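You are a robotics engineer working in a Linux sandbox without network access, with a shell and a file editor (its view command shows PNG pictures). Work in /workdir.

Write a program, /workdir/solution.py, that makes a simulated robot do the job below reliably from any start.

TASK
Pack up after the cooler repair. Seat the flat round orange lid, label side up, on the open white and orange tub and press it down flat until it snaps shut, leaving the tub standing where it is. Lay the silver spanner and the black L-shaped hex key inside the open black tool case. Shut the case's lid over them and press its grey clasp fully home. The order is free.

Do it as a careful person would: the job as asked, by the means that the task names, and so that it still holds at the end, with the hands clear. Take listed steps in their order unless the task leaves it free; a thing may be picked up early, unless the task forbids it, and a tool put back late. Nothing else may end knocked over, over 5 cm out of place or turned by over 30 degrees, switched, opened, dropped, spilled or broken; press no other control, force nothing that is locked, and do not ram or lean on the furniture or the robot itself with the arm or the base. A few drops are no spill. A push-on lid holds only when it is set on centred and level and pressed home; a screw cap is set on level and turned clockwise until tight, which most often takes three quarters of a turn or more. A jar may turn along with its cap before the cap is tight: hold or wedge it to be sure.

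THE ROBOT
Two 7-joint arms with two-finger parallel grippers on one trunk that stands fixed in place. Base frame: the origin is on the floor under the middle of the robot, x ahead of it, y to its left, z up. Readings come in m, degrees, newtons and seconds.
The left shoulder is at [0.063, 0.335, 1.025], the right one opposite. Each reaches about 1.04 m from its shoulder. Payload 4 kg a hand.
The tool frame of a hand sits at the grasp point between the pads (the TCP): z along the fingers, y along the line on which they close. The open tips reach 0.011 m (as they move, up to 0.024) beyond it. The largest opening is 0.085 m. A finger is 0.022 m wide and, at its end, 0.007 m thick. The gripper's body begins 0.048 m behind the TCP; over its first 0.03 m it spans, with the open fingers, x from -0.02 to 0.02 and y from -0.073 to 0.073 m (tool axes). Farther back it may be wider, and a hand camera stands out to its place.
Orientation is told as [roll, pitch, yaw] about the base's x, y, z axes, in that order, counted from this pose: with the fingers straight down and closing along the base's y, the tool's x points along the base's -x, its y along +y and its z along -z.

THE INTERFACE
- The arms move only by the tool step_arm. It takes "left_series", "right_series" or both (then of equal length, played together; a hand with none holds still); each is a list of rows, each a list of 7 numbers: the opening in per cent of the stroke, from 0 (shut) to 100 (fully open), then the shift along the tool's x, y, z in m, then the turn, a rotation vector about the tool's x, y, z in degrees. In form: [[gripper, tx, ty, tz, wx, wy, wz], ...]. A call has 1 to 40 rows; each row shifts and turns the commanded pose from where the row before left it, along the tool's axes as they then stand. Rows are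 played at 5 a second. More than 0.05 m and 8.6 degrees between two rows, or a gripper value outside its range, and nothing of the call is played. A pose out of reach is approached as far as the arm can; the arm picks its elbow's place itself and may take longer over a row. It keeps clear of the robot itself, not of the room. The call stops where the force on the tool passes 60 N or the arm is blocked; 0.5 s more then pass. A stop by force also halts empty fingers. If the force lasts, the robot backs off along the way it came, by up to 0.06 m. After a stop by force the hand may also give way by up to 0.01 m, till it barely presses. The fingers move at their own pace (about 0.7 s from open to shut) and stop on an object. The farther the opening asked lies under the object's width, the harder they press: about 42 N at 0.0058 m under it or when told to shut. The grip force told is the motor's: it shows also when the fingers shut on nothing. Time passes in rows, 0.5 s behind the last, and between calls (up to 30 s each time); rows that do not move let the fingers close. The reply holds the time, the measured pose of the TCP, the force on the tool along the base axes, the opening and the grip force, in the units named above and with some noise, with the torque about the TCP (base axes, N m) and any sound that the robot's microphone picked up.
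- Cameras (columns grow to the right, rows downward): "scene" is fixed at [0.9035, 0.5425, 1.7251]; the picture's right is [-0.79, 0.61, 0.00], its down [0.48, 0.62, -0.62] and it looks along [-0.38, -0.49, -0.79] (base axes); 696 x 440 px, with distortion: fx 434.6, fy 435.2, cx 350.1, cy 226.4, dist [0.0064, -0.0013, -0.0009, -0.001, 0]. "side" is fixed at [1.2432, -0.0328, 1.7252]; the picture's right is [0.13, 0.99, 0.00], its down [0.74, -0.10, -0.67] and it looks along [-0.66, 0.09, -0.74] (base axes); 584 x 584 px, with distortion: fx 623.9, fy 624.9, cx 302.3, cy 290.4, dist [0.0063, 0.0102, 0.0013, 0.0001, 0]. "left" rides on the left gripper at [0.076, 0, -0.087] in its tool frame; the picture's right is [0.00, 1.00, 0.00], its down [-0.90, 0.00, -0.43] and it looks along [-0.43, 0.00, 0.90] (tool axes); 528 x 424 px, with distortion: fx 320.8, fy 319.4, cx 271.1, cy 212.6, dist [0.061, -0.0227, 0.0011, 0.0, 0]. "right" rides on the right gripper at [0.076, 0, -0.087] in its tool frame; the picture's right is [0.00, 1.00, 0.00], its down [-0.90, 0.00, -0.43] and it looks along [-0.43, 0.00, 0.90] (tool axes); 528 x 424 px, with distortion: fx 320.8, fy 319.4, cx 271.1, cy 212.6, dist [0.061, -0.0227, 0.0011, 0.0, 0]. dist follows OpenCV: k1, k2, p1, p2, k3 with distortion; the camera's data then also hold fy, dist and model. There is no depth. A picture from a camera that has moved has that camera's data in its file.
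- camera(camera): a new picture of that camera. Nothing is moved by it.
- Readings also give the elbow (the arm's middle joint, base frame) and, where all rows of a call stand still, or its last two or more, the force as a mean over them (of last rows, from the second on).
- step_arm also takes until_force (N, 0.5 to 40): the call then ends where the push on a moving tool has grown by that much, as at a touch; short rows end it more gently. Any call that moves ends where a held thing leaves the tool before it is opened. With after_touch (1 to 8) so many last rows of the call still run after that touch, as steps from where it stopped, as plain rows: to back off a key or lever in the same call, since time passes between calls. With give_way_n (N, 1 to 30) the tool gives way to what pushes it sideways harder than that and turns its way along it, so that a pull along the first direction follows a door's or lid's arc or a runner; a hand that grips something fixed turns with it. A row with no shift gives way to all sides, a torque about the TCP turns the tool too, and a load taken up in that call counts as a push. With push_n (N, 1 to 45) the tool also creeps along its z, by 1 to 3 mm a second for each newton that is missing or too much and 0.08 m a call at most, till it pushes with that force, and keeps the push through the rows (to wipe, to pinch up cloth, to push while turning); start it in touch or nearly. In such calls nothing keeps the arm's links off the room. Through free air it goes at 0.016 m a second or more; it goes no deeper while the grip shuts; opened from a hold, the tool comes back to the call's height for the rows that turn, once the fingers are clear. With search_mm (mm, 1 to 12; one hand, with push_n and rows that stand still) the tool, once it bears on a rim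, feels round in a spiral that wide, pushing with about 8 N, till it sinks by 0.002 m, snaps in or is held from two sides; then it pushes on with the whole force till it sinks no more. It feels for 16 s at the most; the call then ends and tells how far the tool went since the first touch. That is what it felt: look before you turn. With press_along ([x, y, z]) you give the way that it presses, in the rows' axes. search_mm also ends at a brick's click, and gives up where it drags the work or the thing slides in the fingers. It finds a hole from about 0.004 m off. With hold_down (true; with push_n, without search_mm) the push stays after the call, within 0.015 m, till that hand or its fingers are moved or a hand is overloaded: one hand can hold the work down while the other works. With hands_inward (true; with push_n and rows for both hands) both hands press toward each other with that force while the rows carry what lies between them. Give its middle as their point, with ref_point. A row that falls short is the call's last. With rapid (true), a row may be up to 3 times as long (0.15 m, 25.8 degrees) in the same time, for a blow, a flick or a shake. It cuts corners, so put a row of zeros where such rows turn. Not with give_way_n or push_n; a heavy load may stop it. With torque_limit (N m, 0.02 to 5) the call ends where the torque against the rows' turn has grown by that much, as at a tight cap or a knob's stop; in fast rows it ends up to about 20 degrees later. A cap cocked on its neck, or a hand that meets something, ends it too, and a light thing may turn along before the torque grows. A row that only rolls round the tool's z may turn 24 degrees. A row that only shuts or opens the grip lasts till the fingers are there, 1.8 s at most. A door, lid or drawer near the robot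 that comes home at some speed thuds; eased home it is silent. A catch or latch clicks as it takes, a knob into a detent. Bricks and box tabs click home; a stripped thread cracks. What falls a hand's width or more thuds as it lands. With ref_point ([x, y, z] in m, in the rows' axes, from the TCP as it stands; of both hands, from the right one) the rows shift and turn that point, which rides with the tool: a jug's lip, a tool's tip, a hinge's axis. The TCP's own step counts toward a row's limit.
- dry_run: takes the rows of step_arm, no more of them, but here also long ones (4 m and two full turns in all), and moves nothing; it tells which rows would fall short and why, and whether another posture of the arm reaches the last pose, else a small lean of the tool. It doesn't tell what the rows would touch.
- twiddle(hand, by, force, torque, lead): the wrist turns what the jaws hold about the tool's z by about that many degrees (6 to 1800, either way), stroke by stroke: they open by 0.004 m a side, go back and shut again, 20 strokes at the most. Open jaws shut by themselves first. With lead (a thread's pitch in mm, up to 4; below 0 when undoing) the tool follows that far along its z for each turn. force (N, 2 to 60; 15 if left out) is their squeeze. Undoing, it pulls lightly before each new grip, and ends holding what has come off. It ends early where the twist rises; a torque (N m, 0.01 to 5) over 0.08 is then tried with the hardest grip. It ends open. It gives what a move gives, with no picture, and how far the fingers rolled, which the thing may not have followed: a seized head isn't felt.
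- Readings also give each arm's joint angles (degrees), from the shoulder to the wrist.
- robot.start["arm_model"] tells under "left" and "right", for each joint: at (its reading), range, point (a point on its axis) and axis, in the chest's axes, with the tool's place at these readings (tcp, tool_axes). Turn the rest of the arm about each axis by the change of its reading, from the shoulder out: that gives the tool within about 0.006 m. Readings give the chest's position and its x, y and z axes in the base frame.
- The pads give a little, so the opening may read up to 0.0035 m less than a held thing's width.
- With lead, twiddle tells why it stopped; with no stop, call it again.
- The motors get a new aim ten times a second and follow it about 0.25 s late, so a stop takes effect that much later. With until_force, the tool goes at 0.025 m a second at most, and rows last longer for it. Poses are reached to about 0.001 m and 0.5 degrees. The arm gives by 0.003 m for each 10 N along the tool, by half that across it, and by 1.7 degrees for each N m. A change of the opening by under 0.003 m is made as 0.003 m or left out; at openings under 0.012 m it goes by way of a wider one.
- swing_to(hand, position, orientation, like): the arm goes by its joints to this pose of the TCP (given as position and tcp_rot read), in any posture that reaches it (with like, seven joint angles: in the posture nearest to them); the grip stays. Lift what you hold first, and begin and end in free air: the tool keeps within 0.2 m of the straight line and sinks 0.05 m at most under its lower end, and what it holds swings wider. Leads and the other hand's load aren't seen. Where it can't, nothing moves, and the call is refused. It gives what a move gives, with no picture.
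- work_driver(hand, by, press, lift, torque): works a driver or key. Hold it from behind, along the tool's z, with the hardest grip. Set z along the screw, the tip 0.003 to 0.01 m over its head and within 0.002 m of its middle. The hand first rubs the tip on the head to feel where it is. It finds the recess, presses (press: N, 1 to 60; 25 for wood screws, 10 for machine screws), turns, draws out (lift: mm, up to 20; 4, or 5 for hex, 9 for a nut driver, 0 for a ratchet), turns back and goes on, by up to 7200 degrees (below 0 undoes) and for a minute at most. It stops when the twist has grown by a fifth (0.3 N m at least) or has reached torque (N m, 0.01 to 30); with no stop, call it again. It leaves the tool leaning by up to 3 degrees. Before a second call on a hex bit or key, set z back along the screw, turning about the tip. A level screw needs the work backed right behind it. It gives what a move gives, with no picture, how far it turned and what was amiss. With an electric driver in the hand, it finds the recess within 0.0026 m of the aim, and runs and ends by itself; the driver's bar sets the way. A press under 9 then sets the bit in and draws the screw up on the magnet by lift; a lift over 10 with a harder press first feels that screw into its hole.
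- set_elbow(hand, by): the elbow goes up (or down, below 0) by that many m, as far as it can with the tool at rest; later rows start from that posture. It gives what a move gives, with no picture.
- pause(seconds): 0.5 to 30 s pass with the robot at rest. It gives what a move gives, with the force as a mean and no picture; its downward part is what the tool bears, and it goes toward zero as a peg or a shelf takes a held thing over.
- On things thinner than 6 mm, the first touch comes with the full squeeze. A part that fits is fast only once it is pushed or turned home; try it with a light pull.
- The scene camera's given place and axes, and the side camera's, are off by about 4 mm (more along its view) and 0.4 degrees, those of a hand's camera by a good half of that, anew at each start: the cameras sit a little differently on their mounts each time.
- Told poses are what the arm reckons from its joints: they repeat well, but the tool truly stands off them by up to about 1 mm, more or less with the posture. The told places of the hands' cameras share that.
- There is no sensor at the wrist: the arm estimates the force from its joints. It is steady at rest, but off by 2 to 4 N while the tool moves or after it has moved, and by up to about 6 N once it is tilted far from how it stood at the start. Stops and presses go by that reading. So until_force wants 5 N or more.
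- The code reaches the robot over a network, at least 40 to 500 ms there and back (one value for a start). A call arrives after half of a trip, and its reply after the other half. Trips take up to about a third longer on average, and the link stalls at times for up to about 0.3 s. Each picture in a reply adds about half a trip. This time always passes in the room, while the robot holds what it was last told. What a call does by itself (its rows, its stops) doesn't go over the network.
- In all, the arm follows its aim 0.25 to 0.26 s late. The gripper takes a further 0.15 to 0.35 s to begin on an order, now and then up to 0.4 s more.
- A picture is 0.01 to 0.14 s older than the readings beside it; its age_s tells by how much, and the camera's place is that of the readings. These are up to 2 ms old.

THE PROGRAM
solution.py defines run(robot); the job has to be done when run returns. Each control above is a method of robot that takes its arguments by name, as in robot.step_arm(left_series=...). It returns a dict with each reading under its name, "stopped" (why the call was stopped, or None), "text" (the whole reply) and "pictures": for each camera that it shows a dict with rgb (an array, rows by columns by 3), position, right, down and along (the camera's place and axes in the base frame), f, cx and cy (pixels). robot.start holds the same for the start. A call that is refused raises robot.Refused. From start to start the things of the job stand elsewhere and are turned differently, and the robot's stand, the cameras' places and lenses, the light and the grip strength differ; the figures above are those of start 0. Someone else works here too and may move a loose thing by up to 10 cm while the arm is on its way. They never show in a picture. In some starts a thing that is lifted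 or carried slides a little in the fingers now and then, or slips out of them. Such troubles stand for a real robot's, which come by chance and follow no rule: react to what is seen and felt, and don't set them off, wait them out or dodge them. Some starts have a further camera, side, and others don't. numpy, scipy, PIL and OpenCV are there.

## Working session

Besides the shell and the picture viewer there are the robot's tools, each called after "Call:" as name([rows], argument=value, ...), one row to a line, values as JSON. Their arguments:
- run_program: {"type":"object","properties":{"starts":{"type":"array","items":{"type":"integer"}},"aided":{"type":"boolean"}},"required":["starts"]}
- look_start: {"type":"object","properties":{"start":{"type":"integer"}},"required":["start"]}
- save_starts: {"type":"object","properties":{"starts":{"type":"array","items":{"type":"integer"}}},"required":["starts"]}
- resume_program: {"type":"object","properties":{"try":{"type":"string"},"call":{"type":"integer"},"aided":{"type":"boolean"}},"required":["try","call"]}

Start 0 reads:
clock: 0.0
left_position: [0.3259, 0.1877, 1.2264]
left_tcp_rot: [0.0, 0.0, 0.1]
left_wrist_force: [0.0, 0.0, 0.0]
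left_moment: [0.0, 0.0, 0.0]
left_grip_width: 0.0851
left_grip_force: 0.0
left_joint angles: [31.7, 0.0, 3.9, 73.3, 0.0, 106.7, 152.1]
left_elbow: [0.0629, 0.334, 1.4461]
right_position: [0.357, -0.1196, 1.2263]
right_tcp_rot: [0.1, 0.0, 0.0]
right_wrist_force: [0.0, 0.0, 0.0]
right_moment: [0.0, 0.0, 0.0]
right_grip_width: 0.0851
right_grip_force: 0.0
right_joint angles: [32.5, 8.9, -3.4, 63.5, 0.5, 107.6, 144.4]
right_elbow: [0.1169, -0.2999, 1.441]
chest position: [-0.0, 0.0002, 1.0247]
chest axes: [[1.0, -0.0002, 0.0], [0.0002, 1.0, 0.0], [0.0, 0.0, 1.0]]
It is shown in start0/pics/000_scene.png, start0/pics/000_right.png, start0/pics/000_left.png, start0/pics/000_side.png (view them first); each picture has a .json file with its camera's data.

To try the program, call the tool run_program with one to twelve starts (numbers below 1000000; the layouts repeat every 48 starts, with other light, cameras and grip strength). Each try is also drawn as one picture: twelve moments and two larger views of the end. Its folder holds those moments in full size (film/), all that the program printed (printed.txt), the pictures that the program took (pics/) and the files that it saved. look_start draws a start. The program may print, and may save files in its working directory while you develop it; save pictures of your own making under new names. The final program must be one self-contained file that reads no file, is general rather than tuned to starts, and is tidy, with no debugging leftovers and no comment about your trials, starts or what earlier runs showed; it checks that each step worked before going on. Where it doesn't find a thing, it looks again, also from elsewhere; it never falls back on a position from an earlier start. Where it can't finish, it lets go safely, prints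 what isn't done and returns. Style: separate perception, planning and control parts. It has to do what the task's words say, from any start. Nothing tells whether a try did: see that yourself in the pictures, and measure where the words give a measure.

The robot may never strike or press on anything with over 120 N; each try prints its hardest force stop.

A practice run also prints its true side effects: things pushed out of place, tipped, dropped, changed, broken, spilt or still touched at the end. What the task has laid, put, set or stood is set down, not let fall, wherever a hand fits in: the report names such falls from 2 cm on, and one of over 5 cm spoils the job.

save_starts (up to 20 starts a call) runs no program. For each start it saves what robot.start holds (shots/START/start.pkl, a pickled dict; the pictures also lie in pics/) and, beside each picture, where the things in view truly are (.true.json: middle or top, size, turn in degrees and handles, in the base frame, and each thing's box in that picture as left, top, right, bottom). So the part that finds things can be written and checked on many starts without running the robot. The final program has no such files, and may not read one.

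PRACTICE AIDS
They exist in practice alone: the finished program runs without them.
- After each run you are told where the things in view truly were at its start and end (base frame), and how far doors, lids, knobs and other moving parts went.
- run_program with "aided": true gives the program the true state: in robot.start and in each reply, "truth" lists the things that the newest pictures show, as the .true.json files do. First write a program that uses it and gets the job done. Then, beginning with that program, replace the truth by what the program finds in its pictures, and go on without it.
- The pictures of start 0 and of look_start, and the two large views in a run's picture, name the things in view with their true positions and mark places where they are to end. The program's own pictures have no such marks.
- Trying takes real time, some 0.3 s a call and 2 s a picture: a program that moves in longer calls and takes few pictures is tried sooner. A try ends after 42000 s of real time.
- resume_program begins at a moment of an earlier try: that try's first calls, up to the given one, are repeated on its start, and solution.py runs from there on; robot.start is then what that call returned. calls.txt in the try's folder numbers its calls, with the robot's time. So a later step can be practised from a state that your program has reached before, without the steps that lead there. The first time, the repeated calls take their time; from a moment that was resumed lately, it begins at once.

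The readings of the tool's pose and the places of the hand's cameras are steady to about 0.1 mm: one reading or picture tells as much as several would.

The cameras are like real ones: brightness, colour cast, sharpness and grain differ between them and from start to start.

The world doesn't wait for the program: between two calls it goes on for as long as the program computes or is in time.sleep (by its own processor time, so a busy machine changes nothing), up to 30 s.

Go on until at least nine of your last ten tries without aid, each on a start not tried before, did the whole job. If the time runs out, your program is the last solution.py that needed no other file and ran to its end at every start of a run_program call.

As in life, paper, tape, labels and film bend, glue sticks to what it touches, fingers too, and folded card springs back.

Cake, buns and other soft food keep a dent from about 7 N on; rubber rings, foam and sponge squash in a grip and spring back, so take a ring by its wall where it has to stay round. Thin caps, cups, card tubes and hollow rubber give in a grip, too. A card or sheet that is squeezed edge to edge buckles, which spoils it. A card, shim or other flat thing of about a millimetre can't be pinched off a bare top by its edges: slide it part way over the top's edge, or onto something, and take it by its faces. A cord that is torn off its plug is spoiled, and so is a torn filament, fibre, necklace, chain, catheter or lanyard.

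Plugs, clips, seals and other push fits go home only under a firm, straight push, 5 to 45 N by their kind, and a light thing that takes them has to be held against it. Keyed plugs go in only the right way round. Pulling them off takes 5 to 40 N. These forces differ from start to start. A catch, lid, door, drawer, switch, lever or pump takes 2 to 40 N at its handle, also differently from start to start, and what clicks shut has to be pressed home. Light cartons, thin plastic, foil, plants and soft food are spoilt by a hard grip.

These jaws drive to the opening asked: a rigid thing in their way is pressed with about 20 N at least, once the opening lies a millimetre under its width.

```bash
cd /workdir; ls -laR . | head -50; cat start0/pics/*.json; nproc; free -g; python3 -c "import cv2, scipy, numpy; print(cv2.__version__, scipy.__version__, numpy.__version__)"; pip list 2>/dev/null
```

```text
.:
total 16
drwxr-xr-x  4 agent agent 4096 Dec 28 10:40 .
drwxr-xr-x 22 root  root  4096 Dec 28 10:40 ..
drwxr-xr-x  2 agent agent 4096 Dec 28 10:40 pics
drwxr-xr-x  3 agent agent 4096 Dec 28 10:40 start0

./pics:
total 8
drwxr-xr-x 2 agent agent 4096 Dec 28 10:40 .
drwxr-xr-x 4 agent agent 4096 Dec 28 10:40 ..

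./start0:
total 12
drwxr-xr-x 3 agent agent 4096 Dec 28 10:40 .
drwxr-xr-x 4 agent agent 4096 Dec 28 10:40 ..
drwxr-xr-x 2 agent agent 4096 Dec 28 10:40 pics

./start0/pics:
total 1436
drwxr-xr-x 2 agent agent   4096 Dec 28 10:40 .
drwxr-xr-x 3 agent agent   4096 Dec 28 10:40 ..
-rw-r--r-- 1 agent agent    264 Jan  1  1970 000_left.json
-rw-r--r-- 1 agent agent 319332 Jan  1  1970 000_left.png
-rw-r--r-- 1 agent agent    268 Jan  1  1970 000_right.json
-rw-r--r-- 1 agent agent 280445 Jan  1  1970 000_right.png
-rw-r--r-- 1 agent agent    277 Jan  1  1970 000_scene.json
-rw-r--r-- 1 agent agent 437887 Jan  1  1970 000_scene.png
-rw-r--r-- 1 agent agent    274 Jan  1  1970 000_side.json
-rw-r--r-- 1 agent agent 405037 Jan  1  1970 000_side.png
{"position": [0.2507, 0.1881, 1.3123], "right": [-0.0006, 1.0, 0.0], "down": [0.903, 0.0005, 0.4296], "along": [0.4296, 0.0003, -0.903], "f": 320.8, "cx": 271.1, "cy": 212.6, "fy": 319.4, "dist": [0.061, -0.0227, 0.0011, 0.0, 0], "model": "radial", "age_s": 0.054}{"position": [0.2811, -0.1191, 1.3123], "right": [-0.0, 1.0, 0.0007], "down": [0.9031, -0.0002, 0.4294], "along": [0.4294, 0.0006, -0.9031], "f": 320.8, "cx": 271.1, "cy": 212.6, "fy": 319.4, "dist": [0.061, -0.0227, 0.0011, 0.0, 0], "model": "radial", "age_s": 0.055}{"position": [0.9035, 0.5425, 1.7251], "right": [-0.7927, 0.6096, 0.0], "down": [0.4796, 0.6237, -0.6173], "along": [-0.3763, -0.4893, -0.7867], "f": 434.6, "cx": 350.1, "cy": 226.4, "fy": 435.2, "dist": [0.0064, -0.0013, -0.0009, -0.001, 0], "model": "radial", "age_s": 0.046}{"position": [1.2432, -0.0328, 1.7252], "right": [0.1339, 0.991, 0.0], "down": [0.7377, -0.0997, -0.6678], "along": [-0.6618, 0.0894, -0.7444], "f": 623.9, "cx": 302.3, "cy": 290.4, "fy": 624.9, "dist": [0.0063, 0.0102, 0.0013, 0.0001, 0],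 "model": "radial", "age_s": 0.031}2
               total        used        free      shared  buff/cache   available
Mem:               3           0           3           0           0           3
Swap:              0           0           0
4.12.0 1.16.1 2.3.5
```

View /workdir/start0/pics/000_scene.png

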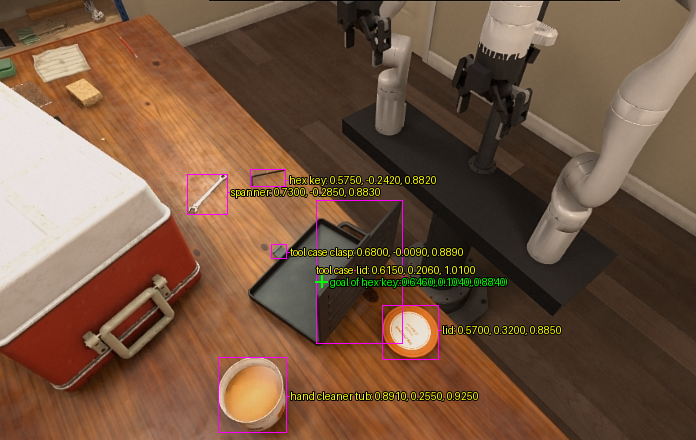

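View /workdir/start0/pics/000_side.png

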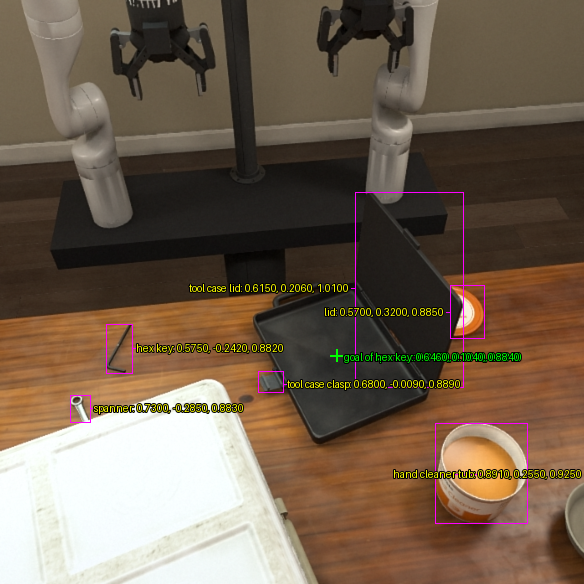

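View /workdir/start0/pics/000_left.png

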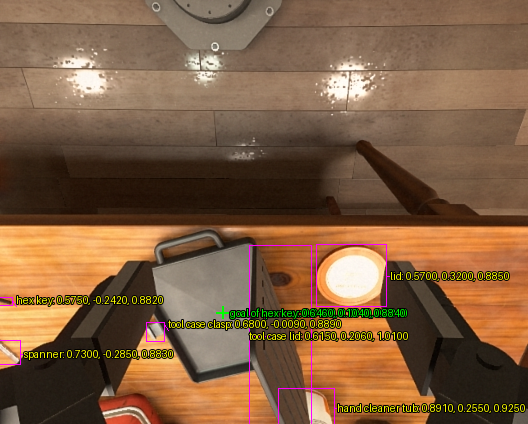

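View /workdir/start0/pics/000_right.png

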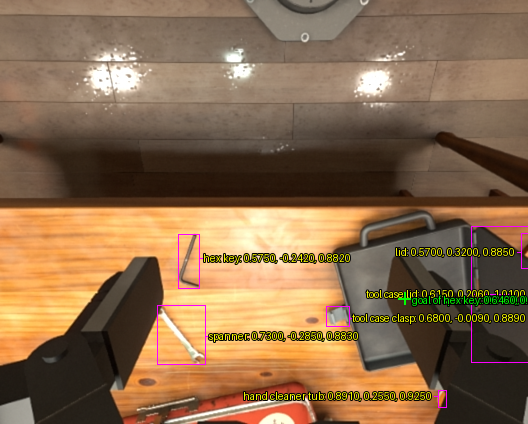

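Call:
save_starts(starts=[0,1,2,3,4,5,6,7,8,9,10,11,12,13,14,15,16,17,18,19])

```text
shots/0: start.pkl, pics/000_scene.true.json, pics/000_right.true.json, pics/000_left.true.json, pics/000_side.true.json
shots/1: start.pkl, pics/000_scene.true.json, pics/000_right.true.json, pics/000_left.true.json, pics/000_side.true.json
shots/2: start.pkl, pics/000_scene.true.json, pics/000_right.true.json, pics/000_left.true.json, pics/000_side.true.json
shots/3: start.pkl, pics/000_scene.true.json, pics/000_right.true.json, pics/000_left.true.json, pics/000_side.true.json
shots/4: start.pkl, pics/000_scene.true.json, pics/000_right.true.json, pics/000_left.true.json, pics/000_side.true.json
shots/5: start.pkl, pics/000_scene.true.json, pics/000_right.true.json, pics/000_left.true.json, pics/000_side.true.json
shots/6: start.pkl, pics/000_scene.true.json, pics/000_right.true.json, pics/000_left.true.json, pics/000_side.true.json
shots/7: start.pkl, pics/000_scene.true.json, pics/000_right.true.json, pics/000_left.true.json, pics/000_side.true.json
shots/8: start.pkl, pics/000_scene.true.json, pics/000_right.true.json, pics/000_left.true.json, pics/000_side.true.json
shots/9: start.pkl, pics/000_scene.true.json, pics/000_right.true.json, pics/000_left.true.json, pics/000_side.true.json
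shots/10: start.pkl, pics/000_scene.true.json, pics/000_right.true.json, pics/000_left.true.json, pics/000_side.true.json
shots/11: start.pkl, pics/000_scene.true.json, pics/000_right.true.json, pics/000_left.true.json, pics/000_side.true.json
shots/12: start.pkl, pics/000_scene.true.json, pics/000_right.true.json, pics/000_left.true.json, pics/000_side.true.json
shots/13: start.pkl, pics/000_scene.true.json, pics/000_right.true.json, pics/000_left.true.json, pics/000_side.true.json
shots/14: start.pkl, pics/000_scene.true.json, pics/000_right.true.json, pics/000_left.true.json, pics/000_side.true.json
shots/15: start.pkl, pics/000_scene.true.json, pics/000_right.true.json, pics/000_left.true.json, pics/000_side.true.json
shots/16: start.pkl, pics/000_scene.true.json, pics/000_right.true.json, pics/000_left.true.json, pics/000_side.true.json
shots/17: start.pkl, pics/000_scene.true.json, pics/000_right.true.json, pics/000_left.true.json, pics/000_side.true.json
shots/18: start.pkl, pics/000_scene.true.json, pics/000_right.true.json, pics/000_left.true.json, pics/000_side.true.json
shots/19: start.pkl, pics/000_scene.true.json, pics/000_right.true.json, pics/000_left.true.json, pics/000_side.true.json
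```

```bash
cd /workdir; ls -R shots/0; cat shots/0/pics/000_scene.true.json; echo; python3 -c "
import pickle
s=pickle.load(open('shots/0/start.pkl','rb'))
for k,v in s.items():
    if k=='pictures':
        for c,p in v.items(): print(c,{a:(b if a!='rgb' else b.shape) for a,b in p.items()})
    else: print(k,':',v)
"
```

```text
shots/0:
pics
start.pkl

shots/0/pics:
000_left.json
000_left.png
000_left.true.json
000_right.json
000_right.png
000_right.true.json
000_scene.json
000_scene.png
000_scene.true.json
000_side.json
000_side.png
000_side.true.json
{"time_s": 0.0, "things": [{"name": "hand cleaner tub", "centre": [0.891, 0.255, 0.925], "size": [0.11, 0.11, 0.089], "yaw": 29.0, "tilt": 0, "foot_top_z": [0.88, 0.969], "box": [218, 357, 286, 432]}, {"name": "spanner", "centre": [0.73, -0.285, 0.883], "size": [0.148, 0.025, 0.008], "yaw": 25.0, "tilt": 1, "foot_top_z": [0.878, 0.888], "handles": [[0.731, -0.285, 0.883]], "box": [187, 174, 227, 214]}, {"name": "tool case", "top": [0.646, 0.104, 0.884], "size": [0.18, 0.24], "yaw": -73.0}, {"name": "hex key", "centre": [0.575, -0.242, 0.882], "size": [0.095, 0.036, 0.005], "yaw": -22.0, "tilt": 0, "foot_top_z": [0.88, 0.885], "handles": [[0.561, -0.253, 0.882]], "box": [250, 169, 285, 186]}, {"name": "tool case lid", "centre": [0.615, 0.206, 1.01], "handles": [[0.614, 0.209, 1.115]], "moves": "turns", "axis": [-0.96, -0.29, 0.0], "pivot": [0.617, 0.201, 0.908], "now": 92.1, "shut_open": [0.0, 105.0], "box": [316, 200, 402, 343]}, {"name": "tool case clasp", "centre": [0.68, -0.009, 0.889], "handles": [[0.684, -0.021, 0.891]], "moves": "turns", "axis": [0.96, 0.29, 0.0], "pivot": [0.676, 0.005, 0.892], "now": 75.0, "shut_open": [0.0, 75.0], "box": [271, 244, 286, 258]}, {"name": "lid", "centre": [0.57, 0.32, 0.885], "size":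 [0.118, 0.118, 0.01], "yaw": -90.0, "tilt": 0, "foot_top_z": [0.88, 0.889], "box": [382, 305, 438, 359]}]}
stopped : None
text : clock: 0.0
left_position: [0.3259, 0.1877, 1.2264]
left_tcp_rot: [0.0, 0.0, 0.1]
left_wrist_force: [0.0, 0.0, 0.0]
left_moment: [0.0, 0.0, 0.0]
left_grip_width: 0.0851
left_grip_force: 0.0
left_joint angles: [31.7, 0.0, 3.9, 73.3, 0.0, 106.7, 152.1]
left_elbow: [0.0629, 0.334, 1.4461]
right_position: [0.357, -0.1196, 1.2263]
right_tcp_rot: [0.1, 0.0, 0.0]
right_wrist_force: [0.0, 0.0, 0.0]
right_moment: [0.0, 0.0, 0.0]
right_grip_width: 0.0851
right_grip_force: 0.0
right_joint angles: [32.5, 8.9, -3.4, 63.5, 0.5, 107.6, 144.4]
right_elbow: [0.1169, -0.2999, 1.441]
chest position: [-0.0, 0.0002, 1.0247]
chest axes: [[1.0, -0.0002, 0.0], [0.0002, 1.0, 0.0], [0.0, 0.0, 1.0]]
clock : 0.0
left_position : [0.3259, 0.1877, 1.2264]
left_tcp_rot : [0.0, 0.0, 0.1]
left_wrist_force : [0.0, 0.0, 0.0]
left_moment : [0.0, 0.0, 0.0]
left_grip_width : 0.0851
left_grip_force : 0.0
left_joint angles : [31.7, 0.0, 3.9, 73.3, 0.0, 106.7, 152.1]
left_elbow : [0.0629, 0.334, 1.4461]
right_position : [0.357, -0.1196, 1.2263]
right_tcp_rot : [0.1, 0.0, 0.0]
right_wrist_force : [0.0, 0.0, 0.0]
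right_moment : [0.0, 0.0, 0.0]
right_grip_width : 0.0851
right_grip_force : 0.0
right_joint angles : [32.5, 8.9, -3.4, 63.5, 0.5, 107.6, 144.4]
right_elbow : [0.1169, -0.2999, 1.441]
chest position : [-0.0, 0.0002, 1.0247]
chest axes : [[1.0, -0.0002, 0.0], [0.0002, 1.0, 0.0], [0.0, 0.0, 1.0]]
scene {'position': array([0.9035, 0.5425, 1.7251]), 'right': array([-0.7927,  0.6096,  0.    ]), 'down': array([ 0.4796,  0.6237, -0.6173]), 'along': array([-0.3763, -0.4893, -0.7867]), 'f': 434.6, 'cx': 350.1, 'cy': 226.4, 'fy': 435.2, 'dist': array([ 0.0064, -0.0013, -0.0009, -0.001 ,  0.    ]), 'model': 'radial', 'age_s': 0.046, 'rgb': (440, 696, 3)}
right {'position': array([ 0.2811, -0.1191,  1.3123]), 'right': array([-0.e+00,  1.e+00,  7.e-04]), 'down': array([ 9.031e-01, -2.000e-04,  4.294e-01]), 'along': array([ 4.294e-01,  6.000e-04, -9.031e-01]), 'f': 320.8, 'cx': 271.1, 'cy': 212.6, 'fy': 319.4, 'dist': array([ 0.061 , -0.0227,  0.0011,  0.    ,  0.    ]), 'model': 'radial', 'age_s': 0.055, 'rgb': (424, 528, 3)}
left {'position': array([0.2507, 0.1881, 1.3123]), 'right': array([-6.e-04,  1.e+00,  0.e+00]), 'down': array([9.030e-01, 5.000e-04, 4.296e-01]), 'along': array([ 4.296e-01,  3.000e-04, -9.030e-01]), 'f': 320.8, 'cx': 271.1, 'cy': 212.6, 'fy': 319.4, 'dist': array([ 0.061 , -0.0227,  0.0011,  0.    ,  0.    ]), 'model': 'radial', 'age_s': 0.054, 'rgb': (424, 528, 3)}
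side {'position': array([ 1.2432, -0.0328,  1.7252]), 'right': array([0.1339, 0.991 , 0.    ]), 'down': array([ 0.7377, -0.0997, -0.6678]), 'along': array([-0.6618,  0.0894, -0.7444]), 'f': 623.9, 'cx': 302.3, 'cy': 290.4, 'fy': 624.9, 'dist': array([0.0063, 0.0102, 0.0013, 0.0001, 0.    ]), 'model': 'radial', 'age_s': 0.031, 'rgb': (584, 584, 3)}
arm_model : {'left': {'at': [31.75, -0.03, 3.91, 73.34, 0.0, 106.7, 152.07], 'range': [[-175.0, 175.0], [-126.0, 126.0], [-175.0, 175.0], [2.0, 145.0], [-175.0, 175.0], [-117.0, 117.0], [-175.0, 175.0]], 'point': [[0.06, 0.33, -0.1284], [0.0628, 0.3346, 0.0], [0.0661, 0.3401, 0.2104], [0.063, 0.3345, 0.4208], [0.2366, 0.2356, 0.4806], [0.3262, 0.1881, 0.5111], [0.3261, 0.1879, 0.3436]], 'axis': [[0.0, 0.0, -1.0], [0.5262, 0.8504, 0.0], [-0.0004, 0.0003, 1.0], [0.467, 0.8843, 0.0], [0.847, -0.4473, 0.2872], [0.467, 0.8843, -0.0001], [-0.0002, 0.0, -1.0]], 'slides': [False, False, False, False, False, False, False], 'tcp': [0.3261, 0.1879, 0.2016], 'tool_axes': [[-1.0, -0.0015, 0.0002], [-0.0015, 1.0, 0.0], [-0.0002, 0.0, -1.0]]}, 'right': {'at': [32.47, 8.9, -3.36, 63.48, 0.48, 107.63, 144.41], 'range': [[-175.0, 175.0], [-126.0, 126.0], [-175.0, 175.0], [2.0, 145.0], [-175.0, 175.0], [-117.0, 117.0], [-175.0, 175.0]], 'point': [[0.06, -0.33, -0.1284], [0.0629, -0.3345, 0.0], [0.0938, -0.3224, 0.2078], [0.1175, -0.2998, 0.4157], [0.2753, -0.1789, 0.4789], [0.3572, -0.12, 0.511], [0.357, -0.1197, 0.3436]], 'axis': [[0.0, 0.0, 1.0], [-0.5369, 0.8437, 0.0], [-0.1306, -0.0831, -0.988], [-0.5848, 0.8111, 0.0091], [-0.7747, -0.5551, -0.3029], [-0.5827, 0.8127, 0.001], [0.0005, -0.0009, 1.0]], 'slides': [False, False, False, False, False, False, False], 'tcp': [0.357, -0.1196, 0.2015], 'tool_axes': [[-1.0, -0.0009, 0.0005], [-0.0009, 1.0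, 0.0009], [-0.0005, 0.0009, -1.0]]}}
```

Call:
save_starts(starts=[20,21,22,23,24,25,26,27,28,29,30,31,32,33,34,35])

```text
shots/20: start.pkl, pics/000_scene.true.json, pics/000_right.true.json, pics/000_left.true.json, pics/000_side.true.json
shots/21: start.pkl, pics/000_scene.true.json, pics/000_right.true.json, pics/000_left.true.json, pics/000_side.true.json
shots/22: start.pkl, pics/000_scene.true.json, pics/000_right.true.json, pics/000_left.true.json, pics/000_side.true.json
shots/23: start.pkl, pics/000_scene.true.json, pics/000_right.true.json, pics/000_left.true.json, pics/000_side.true.json
shots/24: start.pkl, pics/000_scene.true.json, pics/000_right.true.json, pics/000_left.true.json, pics/000_side.true.json
shots/25: start.pkl, pics/000_scene.true.json, pics/000_right.true.json, pics/000_left.true.json, pics/000_side.true.json
shots/26: start.pkl, pics/000_scene.true.json, pics/000_right.true.json, pics/000_left.true.json, pics/000_side.true.json
shots/27: start.pkl, pics/000_scene.true.json, pics/000_right.true.json, pics/000_left.true.json, pics/000_side.true.json
shots/28: start.pkl, pics/000_scene.true.json, pics/000_right.true.json, pics/000_left.true.json, pics/000_side.true.json
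shots/29: start.pkl, pics/000_scene.true.json, pics/000_right.true.json, pics/000_left.true.json, pics/000_side.true.json
shots/30: start.pkl, pics/000_scene.true.json, pics/000_right.true.json, pics/000_left.true.json, pics/000_side.true.json
shots/31: start.pkl, pics/000_scene.true.json, pics/000_right.true.json, pics/000_left.true.json, pics/000_side.true.json
shots/32: start.pkl, pics/000_scene.true.json, pics/000_right.true.json, pics/000_left.true.json, pics/000_side.true.json
shots/33: start.pkl, pics/000_scene.true.json, pics/000_right.true.json, pics/000_left.true.json, pics/000_side.true.json
shots/34: start.pkl, pics/000_scene.true.json, pics/000_right.true.json, pics/000_left.true.json, pics/000_side.true.json
shots/35: start.pkl, pics/000_scene.true.json, pics/000_right.true.json, pics/000_left.true.json, pics/000_side.true.json
```

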